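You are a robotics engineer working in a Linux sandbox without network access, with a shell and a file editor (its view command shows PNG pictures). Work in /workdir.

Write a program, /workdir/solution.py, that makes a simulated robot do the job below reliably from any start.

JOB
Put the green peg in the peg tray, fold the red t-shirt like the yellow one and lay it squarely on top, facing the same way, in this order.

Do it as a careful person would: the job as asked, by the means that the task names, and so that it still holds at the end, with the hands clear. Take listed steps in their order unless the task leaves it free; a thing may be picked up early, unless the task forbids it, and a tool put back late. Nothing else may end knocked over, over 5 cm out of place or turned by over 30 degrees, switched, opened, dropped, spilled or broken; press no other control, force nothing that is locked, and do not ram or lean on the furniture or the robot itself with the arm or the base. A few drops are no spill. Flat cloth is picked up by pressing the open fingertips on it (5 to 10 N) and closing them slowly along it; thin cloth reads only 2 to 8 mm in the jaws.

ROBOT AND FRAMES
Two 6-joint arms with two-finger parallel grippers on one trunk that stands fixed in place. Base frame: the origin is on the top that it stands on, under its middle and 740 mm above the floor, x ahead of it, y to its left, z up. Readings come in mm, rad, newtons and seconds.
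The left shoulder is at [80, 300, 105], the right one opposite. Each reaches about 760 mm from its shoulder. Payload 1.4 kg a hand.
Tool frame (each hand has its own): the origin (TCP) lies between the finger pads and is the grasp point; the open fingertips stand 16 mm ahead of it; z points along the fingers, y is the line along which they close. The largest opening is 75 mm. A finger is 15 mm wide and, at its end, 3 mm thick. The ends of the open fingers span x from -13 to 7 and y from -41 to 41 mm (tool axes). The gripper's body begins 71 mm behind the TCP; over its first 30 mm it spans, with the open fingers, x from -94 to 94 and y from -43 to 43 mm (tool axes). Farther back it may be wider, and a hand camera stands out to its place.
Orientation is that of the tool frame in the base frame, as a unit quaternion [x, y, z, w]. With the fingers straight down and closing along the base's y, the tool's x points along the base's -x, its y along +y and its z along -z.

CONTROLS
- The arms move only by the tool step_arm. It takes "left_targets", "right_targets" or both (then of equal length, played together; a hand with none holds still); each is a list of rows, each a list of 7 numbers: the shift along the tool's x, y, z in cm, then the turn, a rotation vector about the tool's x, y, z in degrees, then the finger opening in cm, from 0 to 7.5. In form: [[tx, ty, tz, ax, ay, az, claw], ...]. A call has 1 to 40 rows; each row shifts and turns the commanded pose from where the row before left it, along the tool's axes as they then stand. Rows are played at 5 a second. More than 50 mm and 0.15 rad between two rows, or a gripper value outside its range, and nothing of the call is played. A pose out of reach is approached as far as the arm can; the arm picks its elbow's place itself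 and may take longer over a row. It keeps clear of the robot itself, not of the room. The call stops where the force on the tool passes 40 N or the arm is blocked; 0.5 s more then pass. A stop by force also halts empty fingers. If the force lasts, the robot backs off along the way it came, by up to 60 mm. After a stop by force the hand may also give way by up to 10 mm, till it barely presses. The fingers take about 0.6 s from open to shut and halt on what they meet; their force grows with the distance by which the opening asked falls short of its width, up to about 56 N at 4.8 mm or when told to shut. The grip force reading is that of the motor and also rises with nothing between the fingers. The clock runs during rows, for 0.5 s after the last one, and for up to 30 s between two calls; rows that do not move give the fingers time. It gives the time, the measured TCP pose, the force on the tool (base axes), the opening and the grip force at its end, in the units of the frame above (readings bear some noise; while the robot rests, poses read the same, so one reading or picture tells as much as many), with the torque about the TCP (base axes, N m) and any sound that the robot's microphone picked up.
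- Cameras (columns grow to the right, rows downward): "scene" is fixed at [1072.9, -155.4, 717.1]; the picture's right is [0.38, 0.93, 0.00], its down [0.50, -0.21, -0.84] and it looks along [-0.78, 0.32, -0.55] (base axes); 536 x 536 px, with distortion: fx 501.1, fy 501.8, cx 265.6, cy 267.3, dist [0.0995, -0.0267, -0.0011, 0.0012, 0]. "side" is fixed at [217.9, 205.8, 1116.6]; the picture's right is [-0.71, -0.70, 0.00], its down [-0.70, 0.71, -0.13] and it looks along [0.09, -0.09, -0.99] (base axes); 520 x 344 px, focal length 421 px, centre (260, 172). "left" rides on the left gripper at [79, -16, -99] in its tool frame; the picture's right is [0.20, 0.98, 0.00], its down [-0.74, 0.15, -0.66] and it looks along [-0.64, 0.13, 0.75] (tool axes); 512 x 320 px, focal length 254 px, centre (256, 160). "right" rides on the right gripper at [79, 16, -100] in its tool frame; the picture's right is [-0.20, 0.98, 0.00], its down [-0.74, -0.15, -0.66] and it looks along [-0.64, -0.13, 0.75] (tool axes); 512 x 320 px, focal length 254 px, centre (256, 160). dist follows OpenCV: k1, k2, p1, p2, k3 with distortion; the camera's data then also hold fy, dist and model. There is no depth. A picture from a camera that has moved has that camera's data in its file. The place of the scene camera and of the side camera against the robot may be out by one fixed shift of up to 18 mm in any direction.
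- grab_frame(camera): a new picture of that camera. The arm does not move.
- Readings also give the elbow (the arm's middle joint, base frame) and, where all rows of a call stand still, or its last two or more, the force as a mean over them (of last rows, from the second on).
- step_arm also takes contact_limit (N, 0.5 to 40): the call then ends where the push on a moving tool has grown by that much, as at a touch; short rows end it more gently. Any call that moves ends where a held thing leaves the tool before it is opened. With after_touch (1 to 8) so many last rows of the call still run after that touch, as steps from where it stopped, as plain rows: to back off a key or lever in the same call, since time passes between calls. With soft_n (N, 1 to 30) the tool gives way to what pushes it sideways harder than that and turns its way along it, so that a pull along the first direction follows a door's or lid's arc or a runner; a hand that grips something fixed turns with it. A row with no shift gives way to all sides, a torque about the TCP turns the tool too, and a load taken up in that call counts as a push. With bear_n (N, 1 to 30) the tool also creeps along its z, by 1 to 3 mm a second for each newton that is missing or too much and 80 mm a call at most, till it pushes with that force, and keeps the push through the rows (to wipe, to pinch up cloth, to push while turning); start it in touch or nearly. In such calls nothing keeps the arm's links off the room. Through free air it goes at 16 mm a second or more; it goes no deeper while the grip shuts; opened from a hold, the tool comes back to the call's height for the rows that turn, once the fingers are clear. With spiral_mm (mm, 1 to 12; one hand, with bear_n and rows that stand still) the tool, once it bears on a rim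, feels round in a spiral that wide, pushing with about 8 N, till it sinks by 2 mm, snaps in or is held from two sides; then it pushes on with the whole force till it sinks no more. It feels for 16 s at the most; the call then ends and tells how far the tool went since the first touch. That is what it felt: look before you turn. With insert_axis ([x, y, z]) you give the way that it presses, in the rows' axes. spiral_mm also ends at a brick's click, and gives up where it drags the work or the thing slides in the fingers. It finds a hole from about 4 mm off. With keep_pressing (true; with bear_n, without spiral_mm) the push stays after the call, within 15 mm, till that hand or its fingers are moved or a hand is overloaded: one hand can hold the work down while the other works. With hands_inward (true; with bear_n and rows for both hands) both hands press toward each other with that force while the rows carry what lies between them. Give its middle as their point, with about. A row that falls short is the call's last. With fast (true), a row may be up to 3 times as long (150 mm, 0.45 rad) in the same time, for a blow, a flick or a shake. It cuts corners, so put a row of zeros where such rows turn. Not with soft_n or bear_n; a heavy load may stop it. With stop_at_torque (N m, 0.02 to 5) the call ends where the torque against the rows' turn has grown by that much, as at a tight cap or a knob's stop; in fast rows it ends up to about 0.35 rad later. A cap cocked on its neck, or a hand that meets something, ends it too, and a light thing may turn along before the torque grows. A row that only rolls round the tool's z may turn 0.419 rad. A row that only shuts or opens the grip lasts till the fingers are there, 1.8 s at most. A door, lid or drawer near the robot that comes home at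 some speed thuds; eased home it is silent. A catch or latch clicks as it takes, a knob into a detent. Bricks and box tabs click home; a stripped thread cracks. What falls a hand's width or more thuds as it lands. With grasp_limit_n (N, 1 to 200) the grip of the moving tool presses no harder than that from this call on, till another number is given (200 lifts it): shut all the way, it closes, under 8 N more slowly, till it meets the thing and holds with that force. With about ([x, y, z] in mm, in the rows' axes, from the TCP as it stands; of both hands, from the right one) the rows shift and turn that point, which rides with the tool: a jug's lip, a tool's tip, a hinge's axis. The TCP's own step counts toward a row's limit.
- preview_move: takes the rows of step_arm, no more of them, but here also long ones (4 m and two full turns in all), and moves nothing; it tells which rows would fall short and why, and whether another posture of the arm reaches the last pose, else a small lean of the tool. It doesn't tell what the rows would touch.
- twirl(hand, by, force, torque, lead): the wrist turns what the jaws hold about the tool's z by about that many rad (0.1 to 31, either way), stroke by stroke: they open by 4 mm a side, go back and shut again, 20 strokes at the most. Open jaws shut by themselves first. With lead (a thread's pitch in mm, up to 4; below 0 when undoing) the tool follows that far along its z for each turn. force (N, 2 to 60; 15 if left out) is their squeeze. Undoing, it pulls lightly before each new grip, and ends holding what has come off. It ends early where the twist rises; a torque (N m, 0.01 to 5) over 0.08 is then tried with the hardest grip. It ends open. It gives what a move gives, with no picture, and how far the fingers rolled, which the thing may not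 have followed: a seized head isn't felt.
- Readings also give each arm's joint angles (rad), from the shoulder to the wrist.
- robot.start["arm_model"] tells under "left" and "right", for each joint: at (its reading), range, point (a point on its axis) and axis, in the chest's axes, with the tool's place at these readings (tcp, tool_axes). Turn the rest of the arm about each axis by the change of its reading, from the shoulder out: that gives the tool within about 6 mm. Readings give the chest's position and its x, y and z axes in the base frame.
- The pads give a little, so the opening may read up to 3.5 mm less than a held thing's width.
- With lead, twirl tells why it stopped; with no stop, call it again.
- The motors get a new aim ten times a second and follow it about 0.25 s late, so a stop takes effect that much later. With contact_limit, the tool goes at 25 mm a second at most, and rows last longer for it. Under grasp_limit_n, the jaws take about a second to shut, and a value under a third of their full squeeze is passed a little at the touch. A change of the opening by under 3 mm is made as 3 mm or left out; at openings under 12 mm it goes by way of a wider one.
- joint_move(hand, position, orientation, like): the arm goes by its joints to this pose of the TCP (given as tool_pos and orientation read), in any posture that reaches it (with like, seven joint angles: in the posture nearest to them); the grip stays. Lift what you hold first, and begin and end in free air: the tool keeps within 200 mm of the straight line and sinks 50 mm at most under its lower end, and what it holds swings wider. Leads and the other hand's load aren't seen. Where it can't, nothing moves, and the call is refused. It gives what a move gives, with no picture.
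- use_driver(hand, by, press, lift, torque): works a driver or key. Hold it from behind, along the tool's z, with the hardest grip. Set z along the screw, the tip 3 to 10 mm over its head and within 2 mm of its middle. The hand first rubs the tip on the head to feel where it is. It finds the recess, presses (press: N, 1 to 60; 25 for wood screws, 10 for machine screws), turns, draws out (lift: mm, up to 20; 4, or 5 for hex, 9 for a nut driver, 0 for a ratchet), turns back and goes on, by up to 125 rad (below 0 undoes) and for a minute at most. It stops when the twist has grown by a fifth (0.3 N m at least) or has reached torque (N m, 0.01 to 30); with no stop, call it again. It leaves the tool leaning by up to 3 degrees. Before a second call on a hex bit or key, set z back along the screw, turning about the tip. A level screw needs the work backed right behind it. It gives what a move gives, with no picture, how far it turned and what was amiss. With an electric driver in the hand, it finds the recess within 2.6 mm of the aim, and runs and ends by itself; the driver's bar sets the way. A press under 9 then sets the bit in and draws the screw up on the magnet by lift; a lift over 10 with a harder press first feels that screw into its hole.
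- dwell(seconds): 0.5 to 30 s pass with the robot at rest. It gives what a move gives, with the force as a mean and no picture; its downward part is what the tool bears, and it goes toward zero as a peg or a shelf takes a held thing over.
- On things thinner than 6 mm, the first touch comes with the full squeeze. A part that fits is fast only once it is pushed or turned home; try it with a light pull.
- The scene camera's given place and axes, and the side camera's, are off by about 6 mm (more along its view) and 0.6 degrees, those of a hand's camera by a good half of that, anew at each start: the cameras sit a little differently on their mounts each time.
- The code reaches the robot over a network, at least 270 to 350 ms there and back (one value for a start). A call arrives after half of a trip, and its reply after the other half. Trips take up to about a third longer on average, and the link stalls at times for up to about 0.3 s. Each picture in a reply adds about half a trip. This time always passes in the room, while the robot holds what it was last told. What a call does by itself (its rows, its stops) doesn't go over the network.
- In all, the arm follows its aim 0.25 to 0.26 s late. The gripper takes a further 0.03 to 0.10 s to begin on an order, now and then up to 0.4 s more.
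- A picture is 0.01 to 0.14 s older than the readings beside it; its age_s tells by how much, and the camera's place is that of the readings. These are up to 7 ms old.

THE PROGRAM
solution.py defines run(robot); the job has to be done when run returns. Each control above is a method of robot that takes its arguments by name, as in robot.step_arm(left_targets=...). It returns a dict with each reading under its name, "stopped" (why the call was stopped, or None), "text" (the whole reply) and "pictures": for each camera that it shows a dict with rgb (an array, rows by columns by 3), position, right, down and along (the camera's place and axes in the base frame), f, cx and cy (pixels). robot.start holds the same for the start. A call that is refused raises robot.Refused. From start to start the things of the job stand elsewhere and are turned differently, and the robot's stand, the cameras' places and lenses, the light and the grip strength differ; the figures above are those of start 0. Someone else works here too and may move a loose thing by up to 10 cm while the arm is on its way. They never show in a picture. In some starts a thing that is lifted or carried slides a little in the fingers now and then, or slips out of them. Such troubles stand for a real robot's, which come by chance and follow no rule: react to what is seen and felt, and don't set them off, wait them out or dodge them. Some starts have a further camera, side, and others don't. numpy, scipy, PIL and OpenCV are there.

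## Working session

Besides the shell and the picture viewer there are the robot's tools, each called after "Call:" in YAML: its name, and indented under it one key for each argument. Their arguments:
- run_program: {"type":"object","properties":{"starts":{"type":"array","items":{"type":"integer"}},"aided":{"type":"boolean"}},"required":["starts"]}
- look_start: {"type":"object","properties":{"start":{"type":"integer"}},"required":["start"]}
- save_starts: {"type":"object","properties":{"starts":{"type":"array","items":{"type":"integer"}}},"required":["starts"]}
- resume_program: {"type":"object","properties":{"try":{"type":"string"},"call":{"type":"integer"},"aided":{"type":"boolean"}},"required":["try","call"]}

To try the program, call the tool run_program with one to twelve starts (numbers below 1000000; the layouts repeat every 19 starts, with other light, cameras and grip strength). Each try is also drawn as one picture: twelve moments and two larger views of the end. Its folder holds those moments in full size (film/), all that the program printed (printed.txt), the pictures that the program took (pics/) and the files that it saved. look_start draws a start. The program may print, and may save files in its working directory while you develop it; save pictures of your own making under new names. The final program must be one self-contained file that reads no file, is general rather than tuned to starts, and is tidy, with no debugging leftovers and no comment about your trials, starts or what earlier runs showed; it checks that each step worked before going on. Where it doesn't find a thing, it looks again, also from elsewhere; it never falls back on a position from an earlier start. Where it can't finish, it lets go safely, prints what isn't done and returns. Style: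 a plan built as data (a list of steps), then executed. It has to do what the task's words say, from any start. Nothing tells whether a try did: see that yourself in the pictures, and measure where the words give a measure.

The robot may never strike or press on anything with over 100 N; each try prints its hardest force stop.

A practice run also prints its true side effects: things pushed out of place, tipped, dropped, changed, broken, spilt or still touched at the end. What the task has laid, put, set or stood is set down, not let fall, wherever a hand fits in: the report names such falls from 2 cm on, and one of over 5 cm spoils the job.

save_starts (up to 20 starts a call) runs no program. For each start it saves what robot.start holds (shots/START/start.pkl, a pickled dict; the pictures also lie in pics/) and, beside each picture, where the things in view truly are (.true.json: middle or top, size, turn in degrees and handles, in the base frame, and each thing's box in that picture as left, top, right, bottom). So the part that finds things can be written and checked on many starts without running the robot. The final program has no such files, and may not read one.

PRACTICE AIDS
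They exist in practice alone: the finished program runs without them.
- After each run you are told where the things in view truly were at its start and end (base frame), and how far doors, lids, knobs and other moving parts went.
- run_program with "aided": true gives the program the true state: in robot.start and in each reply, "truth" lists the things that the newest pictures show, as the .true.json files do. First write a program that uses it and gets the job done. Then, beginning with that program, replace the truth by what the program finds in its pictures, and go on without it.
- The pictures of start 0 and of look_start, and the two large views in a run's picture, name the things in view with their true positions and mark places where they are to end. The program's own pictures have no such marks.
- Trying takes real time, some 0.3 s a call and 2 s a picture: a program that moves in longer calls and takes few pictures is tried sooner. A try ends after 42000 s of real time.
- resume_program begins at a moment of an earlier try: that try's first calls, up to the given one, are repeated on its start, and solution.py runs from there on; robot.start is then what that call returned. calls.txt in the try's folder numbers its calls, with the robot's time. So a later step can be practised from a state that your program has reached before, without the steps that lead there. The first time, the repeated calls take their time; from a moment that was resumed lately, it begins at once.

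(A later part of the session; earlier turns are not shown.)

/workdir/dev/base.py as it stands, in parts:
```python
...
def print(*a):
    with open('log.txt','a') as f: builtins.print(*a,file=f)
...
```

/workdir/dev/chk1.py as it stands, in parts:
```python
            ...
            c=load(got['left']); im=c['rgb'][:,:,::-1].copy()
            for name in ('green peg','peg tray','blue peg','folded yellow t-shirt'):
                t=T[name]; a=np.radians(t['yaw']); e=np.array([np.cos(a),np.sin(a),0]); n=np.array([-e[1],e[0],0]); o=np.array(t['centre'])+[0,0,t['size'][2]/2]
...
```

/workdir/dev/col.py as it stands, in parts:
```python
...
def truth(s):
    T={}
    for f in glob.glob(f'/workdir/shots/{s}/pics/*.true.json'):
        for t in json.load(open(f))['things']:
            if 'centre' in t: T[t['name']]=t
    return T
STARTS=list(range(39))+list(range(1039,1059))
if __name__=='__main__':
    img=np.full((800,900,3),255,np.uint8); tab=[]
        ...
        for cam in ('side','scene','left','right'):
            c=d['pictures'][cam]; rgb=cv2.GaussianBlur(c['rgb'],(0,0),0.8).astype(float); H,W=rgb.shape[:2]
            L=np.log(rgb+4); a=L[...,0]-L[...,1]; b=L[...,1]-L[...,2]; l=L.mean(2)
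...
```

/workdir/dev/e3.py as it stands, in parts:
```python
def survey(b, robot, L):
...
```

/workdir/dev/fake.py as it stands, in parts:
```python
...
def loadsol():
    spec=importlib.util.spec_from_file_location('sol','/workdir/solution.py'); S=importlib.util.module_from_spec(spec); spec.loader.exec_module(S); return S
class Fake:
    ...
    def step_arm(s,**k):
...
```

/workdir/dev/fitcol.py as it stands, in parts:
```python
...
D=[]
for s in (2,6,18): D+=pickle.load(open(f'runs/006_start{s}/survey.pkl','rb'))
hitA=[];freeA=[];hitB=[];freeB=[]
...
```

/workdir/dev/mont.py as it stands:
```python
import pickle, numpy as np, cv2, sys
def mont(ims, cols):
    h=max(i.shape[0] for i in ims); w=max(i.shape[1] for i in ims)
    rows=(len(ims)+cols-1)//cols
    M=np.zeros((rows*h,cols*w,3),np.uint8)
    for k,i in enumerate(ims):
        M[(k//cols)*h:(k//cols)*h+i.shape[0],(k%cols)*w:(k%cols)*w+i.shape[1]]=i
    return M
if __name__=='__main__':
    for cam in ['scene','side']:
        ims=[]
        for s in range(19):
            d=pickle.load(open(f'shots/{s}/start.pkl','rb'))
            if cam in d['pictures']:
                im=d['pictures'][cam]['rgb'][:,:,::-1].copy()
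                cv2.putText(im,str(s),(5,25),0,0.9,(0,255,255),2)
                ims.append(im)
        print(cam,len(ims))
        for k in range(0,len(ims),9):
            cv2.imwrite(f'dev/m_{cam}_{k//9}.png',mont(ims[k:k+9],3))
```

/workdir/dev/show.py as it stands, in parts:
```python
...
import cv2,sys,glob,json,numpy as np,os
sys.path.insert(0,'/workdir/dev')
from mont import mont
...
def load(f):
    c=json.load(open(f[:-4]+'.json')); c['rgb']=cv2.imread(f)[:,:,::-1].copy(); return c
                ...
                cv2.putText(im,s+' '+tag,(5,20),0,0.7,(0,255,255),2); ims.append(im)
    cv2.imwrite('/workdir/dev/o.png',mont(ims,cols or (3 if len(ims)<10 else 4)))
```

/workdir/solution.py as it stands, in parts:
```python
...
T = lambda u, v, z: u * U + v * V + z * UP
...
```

```bash
mkdir -p /workdir/src; cd /workdir
cat > src/1_kin.py <<'E'
"""Put the green peg in its tray, then fold the red t-shirt and lay it on the pile.

Lengths are in mm.  All places are in the table's frame: the base frame turned so that ALONG runs
along the table's front edge, toward the pile, and INWARD away from that edge.  A hand's place is
that of its fingertips.
"""
import math
from collections import namedtuple

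import cv2
import numpy as np
from scipy import ndimage
from scipy.spatial.transform import Rotation

# ---------------------------------------------------------------------------------- geometry

ALONG, INWARD, UP = np.eye(3)
FLAT = np.array([1.0, 1.0, 0.0])


def at(x, y, z=0.0):
    return np.array([x, y, z], float)


def length(vector):
    return float(np.linalg.norm(vector))


def unit(vector):
    return vector / max(length(vector), 1e-9)


def toward(angle):
    return at(math.cos(angle), math.sin(angle))


def bearing(vector):
    return math.atan2(vector[1], vector[0])


def left_of(vector):
    return at(-vector[1], vector[0])


def turned(angle):
    return np.column_stack([toward(angle), left_of(toward(angle)), UP])


def wrapped(angle, period=2 * math.pi):
    return (angle + period / 2) % period - period / 2


# -------------------------------------------------------------------------------- kinematics

HANDS = ("left", "right")
MOUNT_ANGLE = math.pi / 4
TO_TABLE = turned(-MOUNT_ANGLE)
FOOT = {"left": TO_TABLE @ at(60, 300), "right": TO_TABLE @ at(60, -300)}
TIP = at(-3, 0, 16)
SHOULDER_OUT, SHOULDER_UP, UPPER_ARM, FOREARM, FOREARM_BEND = 20.0, 105.0, 264.0, 252.2, 0.2402
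WRIST, HAND, CRANK = 74.0, 166.3 + TIP[2], 44.0 + TIP[0]
LOW = np.array([-2.5 - MOUNT_ANGLE, -1.53, 0.30, -1.535, -1.535, -2.059])
HIGH = np.array([2.5 - MOUNT_ANGLE, 2.05, 3.05, 1.535, 1.535, 2.059])
PARKED = {"left": np.array([0.55, -0.55, 1.9, 1.0, 0, 0]), "right": np.array([-1.45, -0.45, 1.8, 1.0, 0, 0])}

# Balls that cover a hand (tool axes) and, after them, the links behind it.
HAND_BALLS = np.array([[79, 0, -99], [30, 0, -120], [-44, 0, -105], [-70, 0, -88], [-20, 0, -45], [-44, 0, -166]]) - TIP
RADII = np.array([24, 18, 50, 40, 28, 45, 40, 48, 40, 42, 45, 55, 45.0])


def chain(hand, joints):
    """Fingertip places, tool axes and covering balls for rows of (pan, shoulder, elbow, pitch, yaw, roll)."""
    pan, lift, bend, pitch, yaw, roll = np.atleast_2d(joints).T[:, :, None]
    out, side = np.cos(pan) * ALONG + np.sin(pan) * INWARD, np.cos(pan) * INWARD - np.sin(pan) * ALONG

    def ray(angle):
        return np.sin(angle) * out + np.cos(angle) * UP

    shoulder = FOOT[hand] + SHOULDER_UP * UP + SHOULDER_OUT * out
    elbow = shoulder + UPPER_ARM * ray(lift)
    wrist = elbow + FOREARM * ray(lift + bend - FOREARM_BEND)
    link, belly = ray(lift + bend + pitch), ray(lift + bend + pitch + math.pi / 2)
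    knuckle = wrist + WRIST * link
    z, flank = np.cos(yaw) * link + np.sin(yaw) * side, np.cos(yaw) * side - np.sin(yaw) * link
    x, y = np.cos(roll) * belly + np.sin(roll) * flank, np.cos(roll) * flank - np.sin(roll) * belly
    tips, axes = knuckle + HAND * z + CRANK * x, np.stack([x, y, z], 2)
    links = [knuckle - 55 * belly, wrist, wrist - 35 * belly, (2 * wrist + elbow) / 3, (wrist + 2 * elbow) / 3,
             elbow, (elbow + shoulder) / 2]
    balls = np.concatenate([tips[:, None] + np.einsum("nij,kj->nki", axes, HAND_BALLS), np.stack(links, 1)], 1)
    return tips, axes, balls


def pose_of(hand, joints):
    tips, axes, _ = chain(hand, joints)
    return tips[0], axes[0]


def reach_with(hand, tip, wrists):
    """Joints that bring the fingertips to tip with each row of (slope, yaw, roll), and the spans they need."""
    slope, yaw, roll = wrists.T
    ahead = WRIST + HAND * np.cos(yaw) - CRANK * np.sin(roll) * np.sin(yaw)
    aside = HAND * np.sin(yaw) + CRANK * np.sin(roll) * np.cos(yaw)
    offset = (tip - FOOT[hand]) * FLAT
    swing = np.arcsin(np.clip(aside / max(length(offset), 1.0), -0.99, 0.99))
    out = length(offset) * np.cos(swing) - SHOULDER_OUT - ahead * np.sin(slope) - CRANK * np.cos(roll) * np.cos(slope)
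    up = tip[2] - SHOULDER_UP - ahead * np.cos(slope) + CRANK * np.cos(roll) * np.sin(slope)
    span = np.hypot(out, up)
    cosine = np.clip((span ** 2 - UPPER_ARM ** 2 - FOREARM ** 2) / (2 * UPPER_ARM * FOREARM), -0.999, 0.9999)
    bend = np.arccos(cosine) + FOREARM_BEND
    lift = np.arctan2(out, up) - np.arctan2(FOREARM * np.sqrt(1 - cosine ** 2), UPPER_ARM + FOREARM * cosine)
    return np.stack([bearing(offset) - swing, lift, bend, slope - lift - bend, yaw, roll], 1), span


def joints_for(hand, tip, axes):
    x, _, z = axes.T
    out = unit((tip - HAND * z - CRANK * x - FOOT[hand]) * FLAT)
    slope = wrapped(math.atan2(z @ out, z[2]) - 2.5) + 2.5
    belly = math.cos(slope) * out - math.sin(slope) * UP
    yaw = math.asin(np.clip(z @ left_of(out), -1, 1))
    roll = math.atan2(x @ np.cross(z, belly), x @ belly)
    return reach_with(hand, tip, np.array([[slope, yaw, roll]]))[0][0]


# A hand's goal: where its fingertips go, and wishes (tool axis number, direction, weight) for its attitude.
Goal = namedtuple("Goal", "tip wishes")


def strain(hand, goal, wrists, boxes):
    """How far each candidate wrist misses the wishes, the joint ranges and the room it needs; and its balls."""
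    joints, span = reach_with(hand, goal.tip, wrists)
    _, axes, balls = chain(hand, joints)
    near = balls[:, :9]
    terms = [weight * (axes[:, :, axis] - direction) for axis, direction, weight in goal.wishes]
    terms.append(0.6 * np.maximum(0, span - 498)[:, None])
    terms.append(60 * np.maximum(0, np.maximum(LOW + 0.1 - joints, joints - HIGH + 0.1)))
    overlaps = [RADII + 5 - balls[:, :, 2], RADII + 57 - np.linalg.norm(balls[:, :, :2], axis=2)]
    for other, foot in FOOT.items():
        count, room = (6, 80) if other == hand else (9, 70)
        overlaps.append(RADII[:count] + room - np.linalg.norm((balls[:, :count] - foot) * FLAT, axis=2))
    for box in boxes:
        outside = np.abs((near - box.centre * FLAT) @ turned(box.angle)) - at(*np.divide(box.size, 2), box.centre[2])
        overlaps.append(RADII[:9] + 5 - np.linalg.norm(np.maximum(0, outside), axis=2))
    return np.concatenate(terms + [0.3 * np.maximum(0, overlap) for overlap in overlaps], 1), balls


def solve(goals, start, boxes, idle=None, keep=0.25):
    """The posture near start that best meets the hands' goals, and its remaining strain."""
    first = np.concatenate([[start[hand][1:4].sum(), *start[hand][4:]] for hand in goals])
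    count = len(first)
    resting = [chain(hand, joints)[2] for hand, joints in (idle or {}).items()]

    def residuals(wrists):
        terms, bodies = [keep * (wrists - first)], list(resting)
        for index, (hand, goal) in enumerate(goals.items()):
            term, balls = strain(hand, goal, wrists[:, 3 * index:3 * index + 3], boxes)
            terms.append(term)
            bodies.append(balls)
        if len(bodies) == 2:
            gaps = np.linalg.norm(bodies[0][:, :, None] - bodies[1][:, None], axis=3) - RADII[:, None] - RADII
            terms.append(0.15 * np.maximum(0, 35 - gaps).reshape(len(wrists), -1))
        return np.concatenate(terms, 1)

    wrists, probes = first, np.vstack([np.zeros(count), 1e-5 * np.eye(count)])
    for _ in range(30):
        rows = residuals(wrists + probes)
        slopes = (rows[1:] - rows[0]) / 1e-5
        step = -np.linalg.solve(slopes @ slopes.T + 0.3 * np.eye(count), slopes @ rows[0])
        trials = wrists + np.outer([0, 1, 0.5, 0.25, 0.1, 0.03], step * min(1, 0.5 / (np.abs(step).max() + 1e-9)))
        costs = (residuals(trials) ** 2).sum(1)
        wrists = trials[costs.argmin()]
        if costs.min() > costs[0] - 1e-3:
            break
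    posture = {hand: reach_with(hand, goal.tip, wrists[None, 3 * index:3 * index + 3])[0][0]
               for index, (hand, goal) in enumerate(goals.items())}
    return posture, float((residuals(wrists[None])[0, count:] ** 2).sum())


def solve_afresh(hand, goal, boxes):
    """One arm's best joints for a goal, from whichever way round the wrist gets there."""
    slope = 2.9 - max(0.0, goal.tip[2] - 100) / 250
    seeds = reach_with(hand, goal.tip, np.array([[slope, 0, roll] for roll in (-1.4, 0, 1.4)]))[0]
    return min((solve({hand: goal}, {hand: seed}, boxes, keep=0.02) for seed in seeds), key=lambda found: found[1])
E
cat > src/2_arms.py <<'E'


# ------------------------------------------------------------------------------------ motion

FRICTION = np.radians([0.45, 0.8, 0.9, 2.2, 2.0, 1.3])
SAG = np.radians([0, 0.3, -0.2, 0.6, 0, 0])
STIFFNESS = 1000.0 * np.array([80, 80, 80, 10, 10, 10])
FULL_STEP, FULL_TURN, MOST_ROWS = 46.0, 0.14, 40
CLEAR_HEIGHT = 115.0

# A stretch of motion: postures to pass, the finger opening at its end, and the longest step of a row.
Leg = namedtuple("Leg", "postures opening step rows", defaults=(FULL_STEP, 1))


class Setback(Exception):
    """A step did not go as planned; the scene has to be looked at again."""


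def pressing(posture, force):
    """The aim at which the soft joints make the fingertips bear straight down with force."""
    aims = {}
    for hand, joints in posture.items():
        heights = chain(hand, joints + np.vstack([np.zeros(6), 1e-4 * np.eye(6)]))[0][:, 2]
        aims[hand] = joints - force * (heights[1:] - heights[0]) / 1e-4 / STIFFNESS
    return aims


def paced(aims, leg):
    """Poses along the joint aims, for each hand, spaced evenly and no farther apart than the leg allows."""
    knots = np.arange(len(aims))
    fine = np.linspace(0, knots[-1], 16 * knots[-1] + 1)

    def between(hand, places):
        joints = np.array([aim[hand] for aim in aims])
        return chain(hand, np.stack([np.interp(places, knots, column) for column in joints.T], 1))[:2]

    effort = np.full(len(fine) - 1, 1e-6)
    for hand in aims[0]:
        tips, axes = between(hand, fine)
        turns = np.arccos(np.clip((np.einsum("nij,nij->n", axes[1:], axes[:-1]) - 1) / 2, -1, 1))
        shifts = np.linalg.norm(np.diff(tips, axis=0), axis=1)
        effort = np.maximum(effort, np.maximum(shifts / leg.step, turns / (FULL_TURN * max(1, leg.step / FULL_STEP))))
    total = np.concatenate([[0], np.cumsum(effort)])
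    marks = np.linspace(0, total[-1], max(math.ceil(total[-1]), leg.rows) + 1)[1:]
    return {hand: list(zip(*between(hand, np.interp(marks, total, fine)))) for hand in aims[0]}


class Arms:
    """Plans and plays the arms' moves, aiming each joint ahead by what its friction holds back."""

    def __init__(self, robot):
        self.robot, self.reading, self.boxes = robot, robot.start, []
        self.aim = {hand: self.pose(hand) for hand in HANDS}
        self.claw = {hand: min(75.0, self.opening(hand)) for hand in HANDS}
        self.lead = {hand: np.array([FRICTION - SAG, -FRICTION - SAG]) for hand in HANDS}

    def pose(self, hand):
        axes = TO_TABLE @ Rotation.from_quat(self.reading[hand + "_orientation"]).as_matrix()
        return TO_TABLE @ self.reading[hand + "_tool_pos"] + axes @ TIP, axes

    def opening(self, hand):
        return self.reading[hand + "_opening"]

    def posture(self, hands=HANDS):
        return {hand: joints_for(hand, *self.pose(hand)) for hand in hands}

    def through(self, posture, stations):
        """The postures that meet each station's goals in turn, from posture on, and their mean strain."""
        idle = self.posture([hand for hand in HANDS if hand not in posture])
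        postures, total = [], 0.0
        for goals in stations:
            posture, cost = solve(goals, posture, self.boxes, idle)
            postures.append(posture)
            total += cost
        return postures, total / len(stations)

    def shifted(self, posture, shift):
        """The posture with the fingertips moved by shift (one for all, or one a hand) in the same attitude."""
        goals = {}
        for hand, joints in posture.items():
            tip, axes = pose_of(hand, joints)
            goals[hand] = Goal(tip + (shift[hand] if isinstance(shift, dict) else shift),
                               [(1, axes[:, 1], 8.0), (2, axes[:, 2], 4.0)])
        return self.through(posture, [goals])[0][0]

    def raised(self, posture, height=CLEAR_HEIGHT):
        return self.shifted(posture, {hand: UP * max(0.0, height - pose_of(hand, joints)[0][2])
                                      for hand, joints in posture.items()})

    def travel(self, posture, opening):
        """Go to posture from above, over everything on the table."""
        way = [self.raised(self.posture(posture)), self.raised(posture), self.shifted(posture, 12 * UP)]
        self.move([Leg(way[:1], None), Leg(way[1:], opening), Leg([posture], opening, 12)], learn=True)

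    def park(self):
        if any(np.abs(joints - PARKED[hand]).max() > 0.15 for hand, joints in self.posture().items()):
            self.move([Leg([self.raised(self.posture()), PARKED], None)])

    def move(self, legs, learn=False, **options):
        """Play the legs; with learn, note how far the joints trail their aims at the end."""
        hands = list(legs[0].postures[0])
        posture = self.posture(hands)
        aims = [{hand: joints_for(hand, *self.aim[hand]) for hand in hands}]
        lead = {hand: aims[0][hand] - posture[hand] for hand in hands}
        run_up = {hand: np.zeros(6) for hand in hands}
        claw, paths = dict(self.claw), {hand: [] for hand in hands}
        for leg in legs:
            aims = aims[-1:]
            for following in leg.postures:
                for hand in hands:
                    change = following[hand] - posture[hand]
                    run_up[hand] = change + np.where(change * run_up[hand] >= 0, run_up[hand], 0)
                    lead[hand] = np.select([change > 0.002, change < -0.002], self.lead[hand], lead[hand])
                posture = following
                aims.append({hand: np.clip(posture[hand] + lead[hand], LOW + 0.01, HIGH - 0.01) for hand in hands})
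            for hand, poses in paced(aims, leg).items():
                openings = np.linspace(claw[hand], claw[hand] if leg.opening is None else leg.opening, len(poses) + 1)
                paths[hand] += [(*pose, opening) for pose, opening in zip(poses, openings[1:])]
                claw[hand] = openings[-1]
        for first in range(0, len(paths[hands[0]]), MOST_ROWS):
            self.play({hand: path[first:first + MOST_ROWS] for hand, path in paths.items()},
                      fast=any(leg.step > FULL_STEP for leg in legs), **options)
        for hand, joints in self.posture(hands if learn else []).items():
            for known, moved in zip(self.lead[hand], (run_up[hand] > 0.03, run_up[hand] < -0.03)):
                known[moved] += 0.6 * np.clip(aims[-1][hand] - joints - known, -FRICTION, FRICTION)[moved]

    def play(self, paths, **options):
        for hand, path in paths.items():
            rows = []
            for tip, axes, opening in path:
                last_tip, last_axes = self.aim[hand]
                shift = last_axes.T @ (tip - axes @ TIP - last_tip) + TIP
                turn = Rotation.from_matrix(last_axes.T @ axes).as_rotvec(degrees=True)
                rows.append([*(shift / 10).tolist(), *turn.tolist(), float(opening) / 10])
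                self.aim[hand], self.claw[hand] = (tip, axes), opening
            options[hand + "_targets"] = rows
        self.reading = self.robot.step_arm(**options)
        if self.reading["stopped"] or "out of reach" in self.reading["text"]:
            self.aim.update({hand: self.pose(hand) for hand in paths})
            raise Setback(self.reading["stopped"] or "a pose was out of reach")
E
cat > src/3_see.py <<'E'


# ------------------------------------------------------------------------------------ vision

CELL, GRID_CORNER, GRID_SHAPE = 2.0, at(-330, -540), (430, 690)

# Colours as (least hue, greatest hue, least saturation), measured against the bare table.
HUES = {"red": (-35, 25, 0.27), "brown": (22, 62, 0.17), "yellow": (58, 100, 0.21), "green": (100, 178, 0.13),
        "blue": (190, 280, 0.17)}
TRAY_COLOURS = ("brown", "blue", "green")

# A rectangular thing: the middle of its top, the bearing of its length, and (length, width).
Box = namedtuple("Box", "centre angle size")


def cell_of(point):
    return np.round((point - GRID_CORNER)[..., :2] / CELL).astype(int)


def place_of(cells):
    return GRID_CORNER + CELL * np.asarray(cells, float) @ np.eye(2, 3)


GRID = place_of(np.dstack(np.indices(GRID_SHAPE)[::-1]))


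def window(field, point, half):
    """The part of a map that lies within half cells of point; zero beyond the map."""
    column, row = cell_of(point)
    return cv2.warpAffine(field, np.float32([[1, 0, half - column], [0, 1, half - row]]), (2 * half + 1,) * 2)


class View:
    """A picture, with what is needed to lay it out as a map of the table."""

    def __init__(self, camera, picture, arms, white=None, shift=0.0):
        self.picture = picture
        self.position = TO_TABLE @ picture["position"] + shift
        self.axes = TO_TABLE @ np.column_stack([picture[name] for name in ("right", "down", "along")])
        logs = np.log(cv2.GaussianBlur(np.float32(picture["rgb"]), (0, 0), 0.7) + 4)
        self.tones = np.dstack([logs[..., 0] - logs[..., 1], logs[..., 1] - logs[..., 2], logs.mean(2)])
        self.clear = self.unhidden(camera, arms)
        self.white = self.table_tone() if white is None else white

    def pixels(self, points):
        x, y, depth = np.moveaxis((points - self.position) @ self.axes, -1, 0)
        x, y = x / np.maximum(depth, 1), y / np.maximum(depth, 1)
        if "dist" in self.picture:
            k1, k2, p1, p2, k3 = self.picture["dist"]
            square = np.minimum(x * x + y * y, 1.5)
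            gain = 1 + square * (k1 + square * (k2 + square * k3))
            x, y = (x * gain + 2 * p1 * x * y + p2 * (square + 2 * x * x),
                    y * gain + 2 * p2 * x * y + p1 * (square + 2 * y * y))
        focal = self.picture["f"]
        pixels = np.stack([self.picture["cx"] + focal * x, self.picture["cy"] + self.picture.get("fy", focal) * y], -1)
        return np.where(depth[..., None] > 1, np.clip(pixels - 0.5, -5000, 5000), -5000).astype(np.float32)

    def unhidden(self, camera, arms):
        """Which pixels the robot itself does not cover."""
        clear = np.ones(self.tones.shape[:2], np.uint8)
        balls = [(height * UP, 50 if height < 40 else 18) for height in range(20, 900, 20)]
        for hand, joints in arms.posture().items():
            tip, axes = arms.pose(hand)
            if hand == camera:
                gap = arms.opening(hand) / 2
                solids = [[(x, side * y, z) for z, xs, ys in ((3, (-13, 13), (gap - 3, gap + 7)),
                                                              (-40, (-20, 22), (gap - 3, gap + 22)),
                                                              (-75, (-20, 22), (gap - 3, gap + 27)))
                           for x in xs for y in ys] for side in (-1, 1)]
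                solids.append([(x, y, z) for x in (-60, 14) for y in (-52, 52) for z in (-70, -95)])
                for solid in solids:
                    cv2.fillConvexPoly(clear, cv2.convexHull(np.int32(self.pixels(tip + solid @ axes.T))), 0)
            else:
                balls += list(zip(chain(hand, joints)[2][0], RADII))
                balls += [(tip + axes @ at(0, side * arms.opening(hand) / 2, -20), 20) for side in (-1, 1)]
            balls += [(FOOT[hand] + height * UP, 55) for height in (30, 100, 170)]
        for centre, radius in balls:
            depth = (centre - self.position) @ self.axes[:, 2]
            if depth > radius:
                size = (radius + 12) * self.picture["f"] * length(centre - self.position) / depth ** 2
                cv2.circle(clear, np.int32(self.pixels(centre)).tolist(), int(min(size, 2000)), 0, -1)
        return clear

    def sample(self, height):
        """The tones on the level plane at height, and where they are known."""
        pixels = self.pixels(GRID + height * UP)
        return cv2.remap(self.tones, pixels, None, cv2.INTER_LINEAR), cv2.remap(self.clear, pixels, None, cv2.INTER_NEAREST)

    def table_tone(self):
        tones, known = self.sample(0)
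        pale = tones[(known > 0) & (np.abs(tones[..., 0]) < 0.25) & (np.abs(tones[..., 1] - 0.12) < 0.32)
                     & (np.abs(GRID[..., 1] + 80) < 270)]
        if len(pale) < 200:
            return np.array([0.06, 0.16, 5.0])
        return np.median(pale[pale[:, 2] >= np.median(pale[:, 2])], 0)

    def map(self, colours, height):
        """Evidence for the colours on the plane at height: 1 where seen, -1 where not, 0 where unknown."""
        tones, known = self.sample(height)
        a, b, _ = np.moveaxis(tones - self.white, -1, 0)
        hue, saturation = (np.degrees(np.arctan2(b, a)) + 60) % 360 - 60, np.hypot(a, b)
        strength = np.max([saturation / least * ((hue > low) & (hue < high))
                           for low, high, least in map(HUES.get, colours)], 0)
        return np.float32(np.clip(4 * (strength - 1), -1, 1) * known)

    def front_edge(self):
        """How far inward the table's front edge lies: where the bare top ends."""
        tones, known = self.sample(0)
        a, b, light = np.moveaxis(tones - self.white, -1, 0)
        bare = known * np.where((np.hypot(a, b) < 0.1) & (light > -0.45), 1.0, -1.0)
        rise = np.cumsum(bare[:, np.abs(GRID[0, :, 0] - 300) < 450].sum(1))
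        sharpness = rise[20:] - 2 * rise[10:-10] + rise[:-20]
        return GRID[10 + sharpness[:GRID_SHAPE[0] // 3].argmax(), 0, 1] + CELL / 2


def agreement(field, pattern, slack):
    """The shift of pattern, from the middle of field, at which both agree best, and how well (-1 to 1)."""
    overlap = cv2.matchTemplate(np.abs(field), np.abs(pattern), cv2.TM_CCORR)
    scores = cv2.matchTemplate(field, pattern, cv2.TM_CCORR) / (overlap + 0.05 * np.abs(pattern).sum() + 1e-6)
    shifts = CELL * (np.dstack(np.indices(scores.shape)[::-1]) - len(scores) // 2)
    best = np.unravel_index((scores - 0.02 * (shifts ** 2).sum(2) / slack ** 2).argmax(), scores.shape)
    return at(*shifts[best]), float(scores[best])


def fit_shape(field, corners, centre, angles, reach, slack=60.0, margin=12.0):
    """Where near centre, and at which of the angles, a polygon best matches a map; and how well."""
    half = int((np.linalg.norm(corners, axis=1).max() + margin) / CELL) + 2
    part, best = window(field, centre, half + int(reach / CELL)), None
    for angle in angles:
        inside = np.zeros((2 * half + 1,) * 2, np.uint8)
        cv2.fillPoly(inside, [np.int32(16 * (corners @ turned(angle)[:2, :2].T / CELL + half))], 1, shift=4)
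        depth = ndimage.distance_transform_edt(inside) * CELL
        around = ndimage.distance_transform_edt(1 - inside) * CELL <= margin
        pattern = np.where(inside, np.where(depth <= margin, 1.0, 0.15), -1.0 * around)
        shift, score = agreement(part, np.float32(pattern), slack)
        if best is None or score > best[2]:
            best = (place_of(cell_of(centre)) + shift + centre[2] * UP, angle, score)
    return best


def corners_of(size):
    return np.array([[1, 1], [-1, 1], [-1, -1], [1, -1]]) * np.divide(size, 2)


def blobs(field, least_area):
    """The outlines of the patches in a map, largest first; hidden cells count as the nearest known ones."""
    gap, nearest = ndimage.distance_transform_edt(field == 0, return_indices=True)
    mask = np.uint8((field[tuple(nearest)] > 0) & (gap < 25))
    mask = cv2.morphologyEx(cv2.morphologyEx(mask, cv2.MORPH_CLOSE, np.ones((3, 3))), cv2.MORPH_OPEN, np.ones((3, 3)))
    contours = sorted(cv2.findContours(mask, cv2.RETR_EXTERNAL, cv2.CHAIN_APPROX_NONE)[0], key=cv2.contourArea, reverse=True)
    return [place_of(contour[:, 0]) for contour in contours if cv2.contourArea(contour) * CELL ** 2 >= least_area]


def box_round(outline, height=0.0):
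    centre, size, degrees = cv2.minAreaRect(np.float32(outline[:, :2]))
    angle = math.radians(degrees) + (math.pi / 2 if size[1] > size[0] else 0)
    return Box(at(*centre, height), wrapped(angle, math.pi), (max(size), min(size)))


def farthest(outline, direction):
    """The end of an outline in a direction."""
    extent = outline @ unit(direction)
    ends = outline[extent > extent.max() - 3]
    return ends[np.linalg.norm(ends - outline[extent.argmax()], axis=1) < 25].mean(0)


def inward_at(outline, point, radius=45.0):
    """The direction from a point on an outline into the shape."""
    nearest = np.linalg.norm(outline - point, axis=1).argmin()
    steps = int(radius / CELL / 1.15)
    near = outline[(nearest + np.arange(-steps, steps + 1)) % len(outline)]
    return unit(unit(near[0] - near[-1]) @ turned(-math.pi / 2) * 6 + near.mean(0) - point)
E
cat > src/mk.sh <<'E'
#!/bin/sh
cd /workdir; cat src/[0-9]_*.py "$@" > solution.py
E
chmod +x src/mk.sh
cat > dev/vt.py <<'E'
"""check detection on saved starts"""
import sys,pickle,glob,json,importlib.util,numpy as np,cv2,math,time
sys.path.insert(0,'/workdir/dev')
from col import truth,STARTS
from mont import mont
def loadsol():
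    spec=importlib.util.spec_from_file_location('sol','/workdir/solution.py'); S=importlib.util.module_from_spec(spec); spec.loader.exec_module(S); return S
S=loadsol()
class R:
    def __init__(s,d): s.start=d
COL={'red':(0,0,255),'brown':(0,80,140),'yellow':(0,255,255),'green':(0,255,0),'blue':(255,0,0)}
def paint(v,z=10):
    px=v.pixels(S.GRID+z*S.UP); im=cv2.remap(v.picture['rgb'][:,:,::-1].copy(),px,None,cv2.INTER_LINEAR)
    known=v.sample(z)[1]; im[known==0]//=3
    for c in COL:
        m=np.uint8(v.map([c],z)>0); cs=cv2.findContours(m,cv2.RETR_LIST,cv2.CHAIN_APPROX_NONE)[0]; cv2.drawContours(im,[k for k in cs if len(k)>6],-1,COL[c],1)
    return im
if __name__=='__main__':
    cam=sys.argv[1]; ims=[]
    for s in map(int,sys.argv[2:]):
        d=pickle.load(open(f'/workdir/shots/{s}/start.pkl','rb')); a=S.Arms(R(d)); v=S.View(cam,d['pictures'][cam],a)
        im=paint(v); e=v.front_edge(); r=int(S.cell_of(S.at(0,e))[1]); im[r,::4]=255; im=im[::-1].copy()
        cv2.putText(im,f'{s} {e:.0f}',(5,20),0,0.7,(0,255,255),2); ims.append(im[30:,50:650])
    cv2.imwrite('/workdir/dev/o.png',mont(ims,3))
E
src/mk.sh; python3 dev/vt.py side 0 3 5 7 12 13 16 17 1040
```

```text
(no output)
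```

View /workdir/dev/o.png

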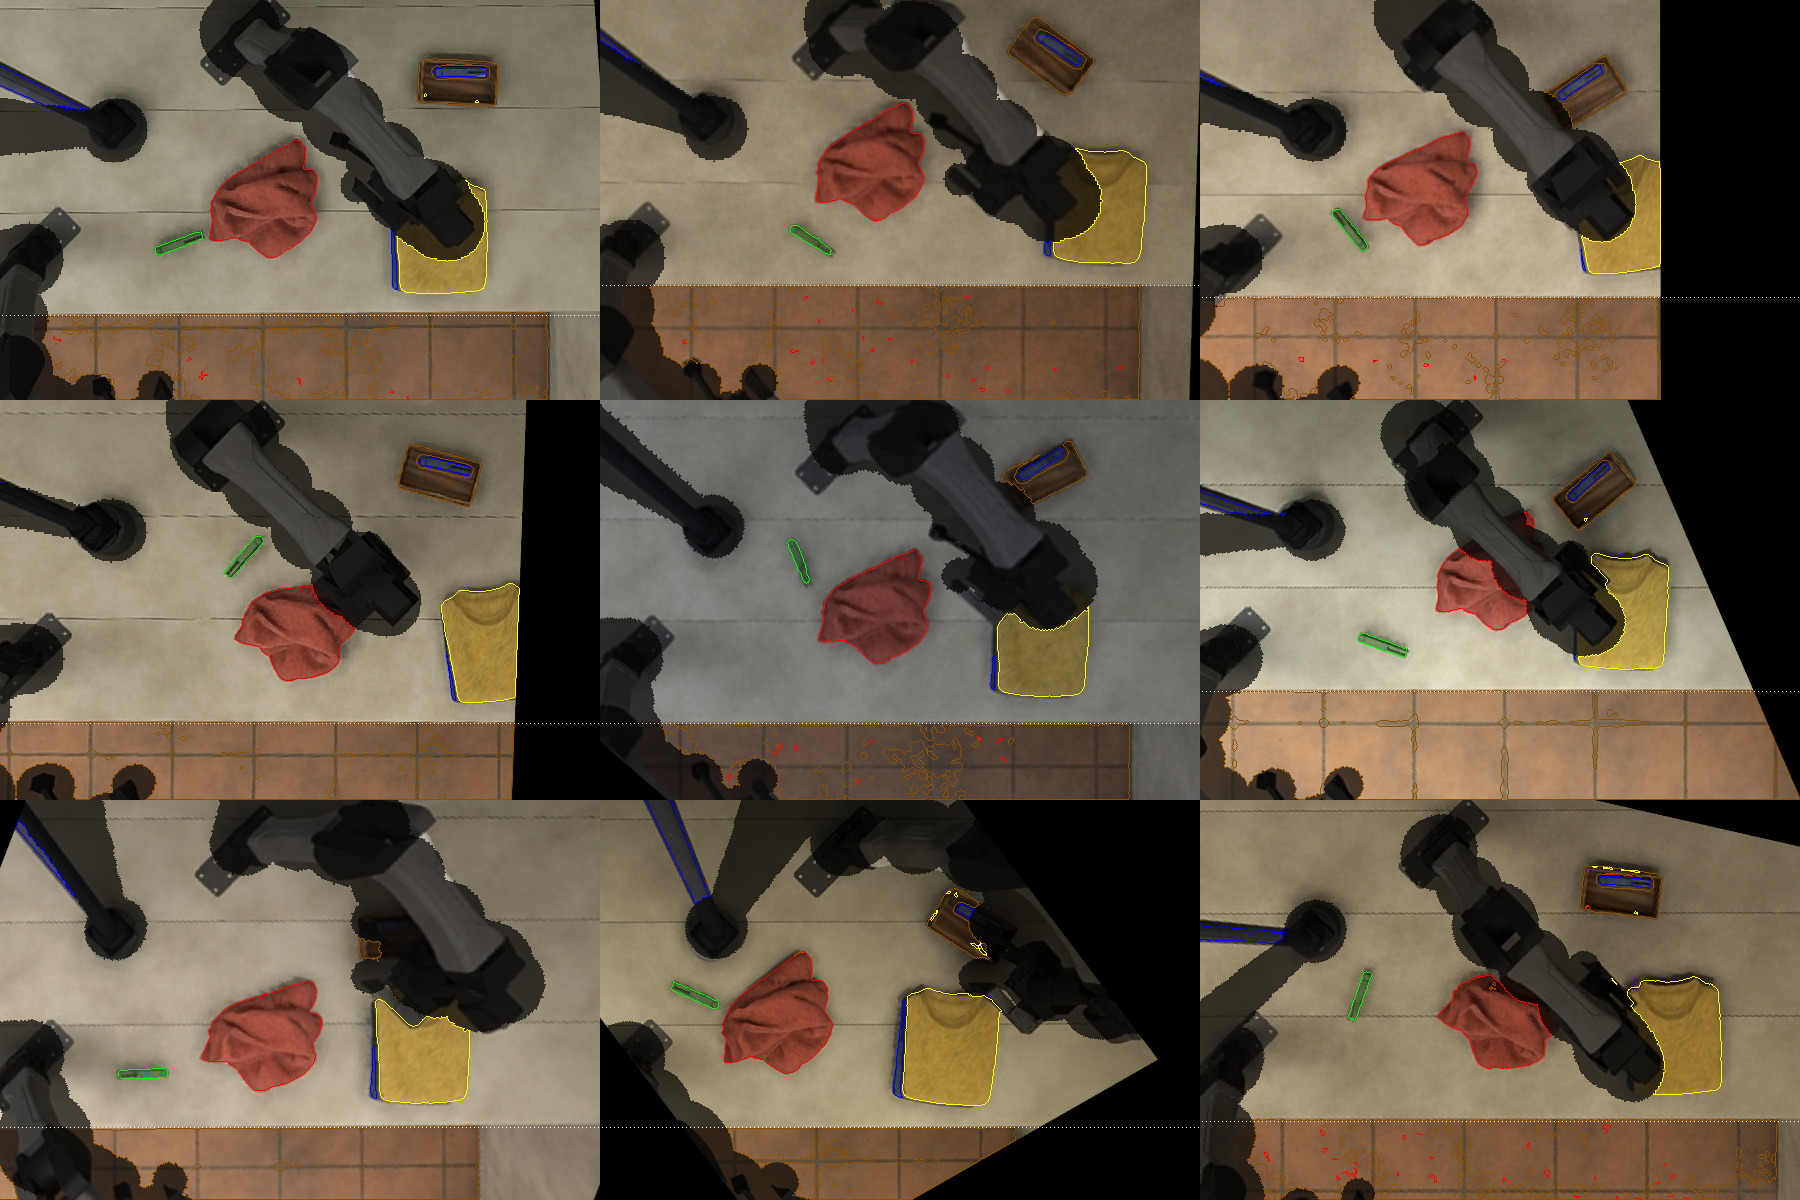

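```bash
cd /workdir; cat > /tmp/e.py <<'E'
import sys; sys.path.insert(0,'dev')
from vt import *
E={}
for s in STARTS:
    d=pickle.load(open(f'/workdir/shots/{s}/start.pkl','rb')); a=S.Arms(R(d)); v=S.View('side',d['pictures']['side'],a)
    T=truth(s); g=S.blobs(v.map(['green'],12)*(S.GRID[...,1]>v.front_edge()),600); p=S.TO_TABLE@T['green peg']['centre']
    off=min((S.box_round(o).centre-p for o in g),key=S.length) if g else S.at(np.nan,np.nan)
    px=v.pixels(S.GRID); H,W=v.clear.shape; inn=(px[...,0]>0)&(px[...,0]<W)&(px[...,1]>0)&(px[...,1]<H)
    area=(S.GRID[...,0]>20)&(S.GRID[...,0]<480)&(S.GRID[...,1]>v.front_edge())&(S.GRID[...,1]<60)
    y=T['folded yellow t-shirt']; c=S.TO_TABLE@y['centre']; pile=(np.abs(S.GRID[...,0]-c[0])<110)&(np.abs(S.GRID[...,1]-c[1])<125)
    c2=S.TO_TABLE@T['peg tray']['centre']; tray=np.linalg.norm(S.GRID-c2,axis=2)<85
    E.setdefault(s%19,[]).append((s,round(v.front_edge()-off[1]),off[:2].round().astype(int).tolist(),round(inn[area].mean(),2),round(inn[pile].mean(),2),round(inn[tray].mean(),2)))
for k in sorted(E): print(k,*[f'{a}: {b} {c} {d} {e} {f} |'.replace(' 1.0',' .') for a,b,c,d,e,f in E[k]])
E
python3 /tmp/e.py; sed -n 1,60p dev/e3.py | grep -n "def survey" -A40 | cut -c1-200; ls runs/006_start2
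```

```text
0 0: -379 [7, 8] . . . | 19: -380 [-12, 5] . . . | 38: -380 [11, 1] . . . | 1045: -380 [-9, 7] . . . |
1 1: -383 [-2, 8] . . . | 20: -381 [-8, 6] . . . | 1046: -382 [-3, -5] . . 0.99 |
2 2: -381 [19, 8] . . . | 21: -381 [-1, -10] . . . | 1047: -385 [-13, 6] . . . |
3 3: -332 [-15, 19] . . . | 22: -331 [3, -14] . 0.51 . | 1048: -331 [1, -8] . 0.96 . |
4 4: -332 [4, -5] . . . | 23: -332 [11, -11] . . . | 1049: -332 [0, -11] . . . |
5 5: -331 [9, -6] . 0.92 . | 24: -330 [5, -7] . . . | 1050: -329 [-17, 2] . . . |
6 6: -330 [-10, 5] . . . | 25: -334 [-5, -9] . . . | 1051: -330 [-18, -1] . . . |
7 7: -384 [-9, -3] . 0.72 . | 26: -382 [-14, 5] . 0.88 . | 1052: -384 [-10, -3] . . . |
8 8: -332 [16, 7] . . . | 27: -334 [1, -17] . 0.78 . | 1053: -341 [-15, 20] . . . |
9 9: -381 [5, 0] . . . | 28: -382 [-17, 7] . 0.44 . | 1054: -382 [-7, 9] . . . |
10 10: -382 [-2, -13] . . . | 29: -380 [9, -3] . . . | 1055: -379 [5, 2] . . . |
11 11: -332 [12, 13] . 0.24 . | 30: -331 [14, -6] . . . | 1056: -332 [3, 3] . 0.54 . |
12 12: -385 [-6, -4] . . . | 31: -383 [-6, 10] . . . | 1057: -384 [7, 1] . . . |
13 13: -331 [-14, 8] . . . | 32: -329 [-3, -8] 0.97 . . | 1039: -332 [-9, 9] . . . | 1058: -331 [7, 0] . . . |
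14 14: -380 [-1, 9] . 0.78 . | 33: -381 [6, -6] . . . | 1040: -384 [2, 1] . . . |
15 15: -382 [3, -1] . . . | 34: -380 [-10, -7] . . . | 1041: -382 [-2, 9] . . . |
16 16: -381 [-3, -16] . . . | 35: -382 [13, 11] . . . | 1042: -382 [2, 7] . . . |
17 17: -382 [-6, -15] . . . | 36: -383 [-1, -8] 0.94 0.93 . | 1043: -383 [-11, 4] . . . |
18 18: -384 [8, -11] . . . | 37: -382 [-9, -11] . . . | 1044: -381 [2, 10] . . . |
1:def survey(b, robot, L):
2-    rng = np.random.default_rng(L); out = []
3-    q = {h: inverse(h, np.array([330., s * 230, 130]), frame(math.pi / 2, 0.3)) for h, s in (('left', 1), ('right', -1))}
4-    go(b, [b.q(), q], None, 'up')
5-    while time.time() - b.t0 < 780:
6-        c = np.array([rng.uniform(200, 450), rng.uniform(-60, 150), rng.choice([20, 20, 100, 250])]); a = rng.uniform(0.6, 2.8)
7-        d = np.array([math.cos(a), math.sin(a), 0]); paths = {}; ok = True
8-        for h, s in (('left', 1), ('right', -1)):
9-            for _ in range(300):
10-                R = frame(radial(h, c) + math.pi / 2, rng.uniform(-0.2, 1.3 if c[2] > 50 else 0.7)) @ Rot.from_rotvec([rng.normal() * 0.25, 0, 0]).as_matrix() @ Rot.from_rotvec([0, 0, rng.uniform(-
11-                P = [c + s * d * w for w in np.arange(200, 19, -6)]
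12-                if all(margin(h, p, R) > 0.05 for p in P[::5]): break
13-            else: ok = False
14-            paths[h] = [(p, R) for p in P]
15-        if not ok: continue
16-        args = {}
17-        for h in HANDS:
18-            q0 = inverse(h, *b.cmd[h]); q1 = inverse(h, *paths[h][0])
19-            paths[h] = [forward(h, q0 + (q1 - q0) * k / 8) for k in range(1, 8)] + paths[h]
20-            p, R = b.cmd[h]; rows = []
21-            for p1, R1 in paths[h]:
22-                rows.append([*(R.T @ (p1 - p) / 10), *np.degrees(Rot.from_matrix(R.T @ R1).as_rotvec()), 7.5]); p, R = p1, R1
23-            args[h + '_targets'] = np.array(rows).tolist()
24-        try: txt = robot.preview_move(**args)['text']
25-        except robot.Refused as e: txt = 'refused ' + str(e)
26-        out.append((paths, txt))
27-        if len(out) < 5: print(txt)
28-    pickle.dump(out, open('survey.pkl', 'wb'))
29-
30-Bot.q = lambda s: {h: inverse(h, *s.cmd[h]) for h in HANDS}
31-def rowsof(b, qs, claw=None, step=47.0):
32-    return {h: [(p, R, b.claw[h] if claw is None else claw) for p, R in v] for h, v in timed(qs, step).items()}
33-def go(b, qs, claw, tag, step=47.0, **kw):
34-    return b.play(rowsof(b, qs, claw, step), tag, **kw)
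35-def cat(*parts):
36-    return {h: sum((p[h] for p in parts), []) for h in parts[0]}
37-def hold(q, claw, n):
38-    out = {}
39-    for h in q:
40-        p, R = forward(h, q[h]); out[h] = [(p + UP * 0.15 * ((n - k - 1) % 2), R, claw) for k in range(n)]
41-    return out
calls.txt
film
film.png
log.txt
pics
printed.txt
solution.py
survey.pkl
```

```bash
cd /workdir; cat > /tmp/e.py <<'E'
import sys; sys.path.insert(0,'dev')
from vt import *
np.set_printoptions(precision=2,suppress=True,linewidth=200)
Vs=[]
for s in STARTS[:30]:
    d=pickle.load(open(f'/workdir/shots/{s}/start.pkl','rb')); a=S.Arms(R(d))
    for c in ('side','scene'): Vs.append(S.View(c,d['pictures'][c],a,white=np.zeros(3)))
for z in (100,200,300,450,600,800):
    X,Y=np.meshgrid(np.arange(-300,60,4.),np.arange(-80,80,4.)); P=np.dstack([X,Y,X*0+z])@S.TO_TABLE.T; acc=np.zeros(X.shape); n=np.zeros(X.shape)
    for v in Vs:
        px=v.pixels(P); t=cv2.remap(v.tones,px,None,1); ok=t[...,2]>0; w=v.table_tone()
        acc+=ok*((t[...,1]-w[1]<-0.2)&(t[...,2]-w[2]<-0.3)); n+=ok
    sc=cv2.GaussianBlur(acc/(n+3),(0,0),1.5); k=np.unravel_index(sc.argmax(),sc.shape); print(z,X[k],Y[k],sc[k].round(2),n[k])
import re,collections
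C=collections.Counter(); ex={}
for s in (2,6,18):
    for paths,txt in pickle.load(open(f'runs/006_start{s}/survey.pkl','rb')):
        for l in txt.split('\n'):
            key=re.sub(r'-?[\d.]+','#',l)[:170]; C[key]+=1; ex[key]=l
for k,n in C.most_common(14): print(n,ex[k][:330])
E
python3 /tmp/e.py
```

```text
100 -24.0 -8.0 0.55 60.0
200 -44.0 -4.0 0.62 60.0
300 -80.0 -4.0 0.63 55.0
450 -128.0 -4.0 0.57 33.0
600 -172.0 -12.0 0.55 7.0
800 -40.0 24.0 0.22 4.0
1568 every row is in reach
248 left hand would fall short: row 32 (row 32: the arm would meet the other arm; short by 5.0 mm and 0.0 rad; another posture of the arm reaches the last pose)
74 right hand would fall short: row 30 (row 30: the arm would meet the other arm; short by 4.0 mm and 0.0 rad; another posture of the arm reaches the last pose)
22 left hand would fall short: row 8 (row 8: the arm would meet the robot's body; short by 9.0 mm and 0.035 rad; another posture of the arm reaches the last pose)
22 left hand would fall short: row 8, 9, 10 (row 8: the arm would meet the robot's body; short by 7.0 mm and 0.07 rad; another posture of the arm reaches the last pose)
22 left hand would fall short: row 7, 8 (row 7: the arm would meet the robot's body; short by 10.0 mm and 0.035 rad; another posture of the arm reaches the last pose)
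13 left hand would fall short: row 8, 9, 10, 11, 12 (row 8: the arm would meet the robot's body; short by 24.0 mm and 0.035 rad; another posture of the arm reaches the last pose)
12 right hand would fall short: row 8 (row 8: the arm would meet the robot's body; short by 7.0 mm and 0.017 rad; another posture of the arm reaches the last pose)
12 right hand would fall short: row 8, 9, 10 (row 8: the arm would meet the robot's body; short by 21.0 mm and 0.105 rad; another posture of the arm reaches the last pose)
12 left hand would fall short: row 8, 9, 10, 11, 12, 13, 14, 15, 16, 17, 18, 19, 20, 21, 22, 23, 24, 25, 26, 27, 28, 29, 30, 31, 32, 33, 34, 35, 36, 37, 38 (row 8: the arm would meet the robot's body; short by 28.0 mm and 0.175 rad; another posture of the arm reaches the last pose)
11 left hand would fall short: row 4, 5, 6, 7, 8, 9, 10, 11, 12, 13, 14, 15, 16, 17, 18, 19, 20, 21, 22, 23, 24, 25, 26, 27, 28, 29, 30, 31, 32, 33, 34, 35 (row 4: the arm would meet the robot's body; short by 8.0 mm and 0.07 rad; another posture of the arm reaches the last pose)
11 right hand would fall short: row 29 (row 29: the arm would meet the other arm; short by 6.0 mm and 0.0 rad; no clear posture reaches the last pose from here; it does with the tool turned by [0.244, -0.07, 0.07] rad about the base axes)
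10 left hand would fall short: row 8, 9, 10, 11 (row 8: the arm would meet the robot's body; short by 14.0 mm and 0.122 rad; another posture of the arm reaches the last pose)
10 right hand would fall short: row 7, 8 (row 7: the arm would meet the robot's body; short by 24.0 mm and 0.14 rad; another posture of the arm reaches the last pose)
```

```bash
cd /workdir; cat > /tmp/e.py <<'E'
import sys; sys.path.insert(0,'dev')
from vt import *
import re
np.set_printoptions(precision=0,suppress=True,linewidth=200)
ax=S.unit(S.TO_TABLE@S.at(-0.28,0,1))
def feats(h,p,Rm):
    A=S.TO_TABLE@Rm; tip=S.TO_TABLE@p+A@S.TIP; q=S.joints_for(h,tip,A); t,_,b=S.chain(h,q); b=b[0]
    assert S.length(t[0]-tip)<3,(t,tip)
    dv=np.linalg.norm(b[:,:2],axis=1)-S.RADII; dl=np.linalg.norm(np.cross(b,ax),axis=1)-S.RADII
    own=(np.linalg.norm((b[:6]-S.FOOT[h])[:,:2],axis=1)-S.RADII[:6]).min(); o='right' if h=='left' else 'left'
    oth=(np.linalg.norm((b[:9]-S.FOOT[o])[:,:2],axis=1)-S.RADII[:9]).min()
    return [dv.min(),dl.min(),own,oth,dv.argmin(),b[dv.argmin(),2],*tip]
bad=[];good=[]
for s in (2,6,18):
    for paths,txt in pickle.load(open(f'runs/006_start{s}/survey.pkl','rb')):
        for h in S.HANDS:
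            m=re.search(h+r" hand would fall short: row [\d, ]+\(row (\d+): the arm would meet the robot's body",txt)
            try:
                if m: bad.append(feats(h,*paths[h][int(m.group(1))-1]))
                elif 'fall short' not in txt: good+= [feats(h,*paths[h][k]) for k in (5,7,12,20)]
            except AssertionError: pass
bad=np.array(bad);good=np.array(good); print(len(bad),len(good))
b=bad[(bad[:,2]>80)&(bad[:,3]>60)]; print(len(b)); print('bad vertical',np.percentile(b[:,0],[0,10,50,90,100]),'leaning',np.percentile(b[:,1],[0,10,50,90,100]))
print(b[np.argsort(-b[:,1])][:14])
print('good vertical',np.sort(good[:,0])[:20],'leaning',np.sort(good[:,1])[:20])
b=bad[(bad[:,0]>70)&(bad[:,3]>60)]; print('own',np.percentile(b[:,2],[0,10,50,90,100]),np.sort(good[:,2])[:200:20])
E
python3 /tmp/e.py
```

```text
341 12544
74
bad vertical [-28. -13.  30. 125. 256.] leaning [-18.  24.  54. 153. 274.]
[[ 256.  274.   92.  496.    9.  297.  328.   78.   18.]
 [ 234.  251.   96.  561.   11.  357.  338.  100.   18.]
 [ 225.  243.  100.  594.   11.  358.  344.  101.    6.]
 [ 222.  239.   89.  483.    0.  126.  332.   72.   21.]
 [ 162.  179.   87.  401.    6.  177.  282.   47.    4.]
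 [ 162.  175.   86.  451.    0.  129.  -51. -254.   21.]
 [ 129.  157.   85.  382.    6.  156.  290.   11.    4.]
 [ 112.  155.   85.  341.    6.  199.   64. -219.    8.]
 [ 139.  147.  101.  406.    0.  131.  187.   33.   20.]
 [ 118.  145.  116.  355.    6.  184.  167.   57.    4.]
 [ 117.  132.  120.  348.    6.  180.  196.   46.    5.]
 [  86.  121.   97.  323.    8.  223.  227.   71.    6.]
 [ 115.  119.   86.  400.    0.   99.   -4. -163.    6.]
 [ 100.  118.   90.  377.    3.  118.   -8. -184.    6.]]
good vertical [-27. -20. -19. -10. -10.  -9.  -8.  -4.  -2.  -1.  -0.   1.   4.   5.   8.   9.  10.  12.  14.  14.] leaning [25. 32. 33. 34. 35. 40. 46. 48. 48. 51. 53. 54. 55. 55. 55. 57. 57. 60. 60. 60.]
own [-22.   8.  47.  75. 174.] [-44. -24. -16. -10.  -4.   2.   7.  10.  13.  16.]
```

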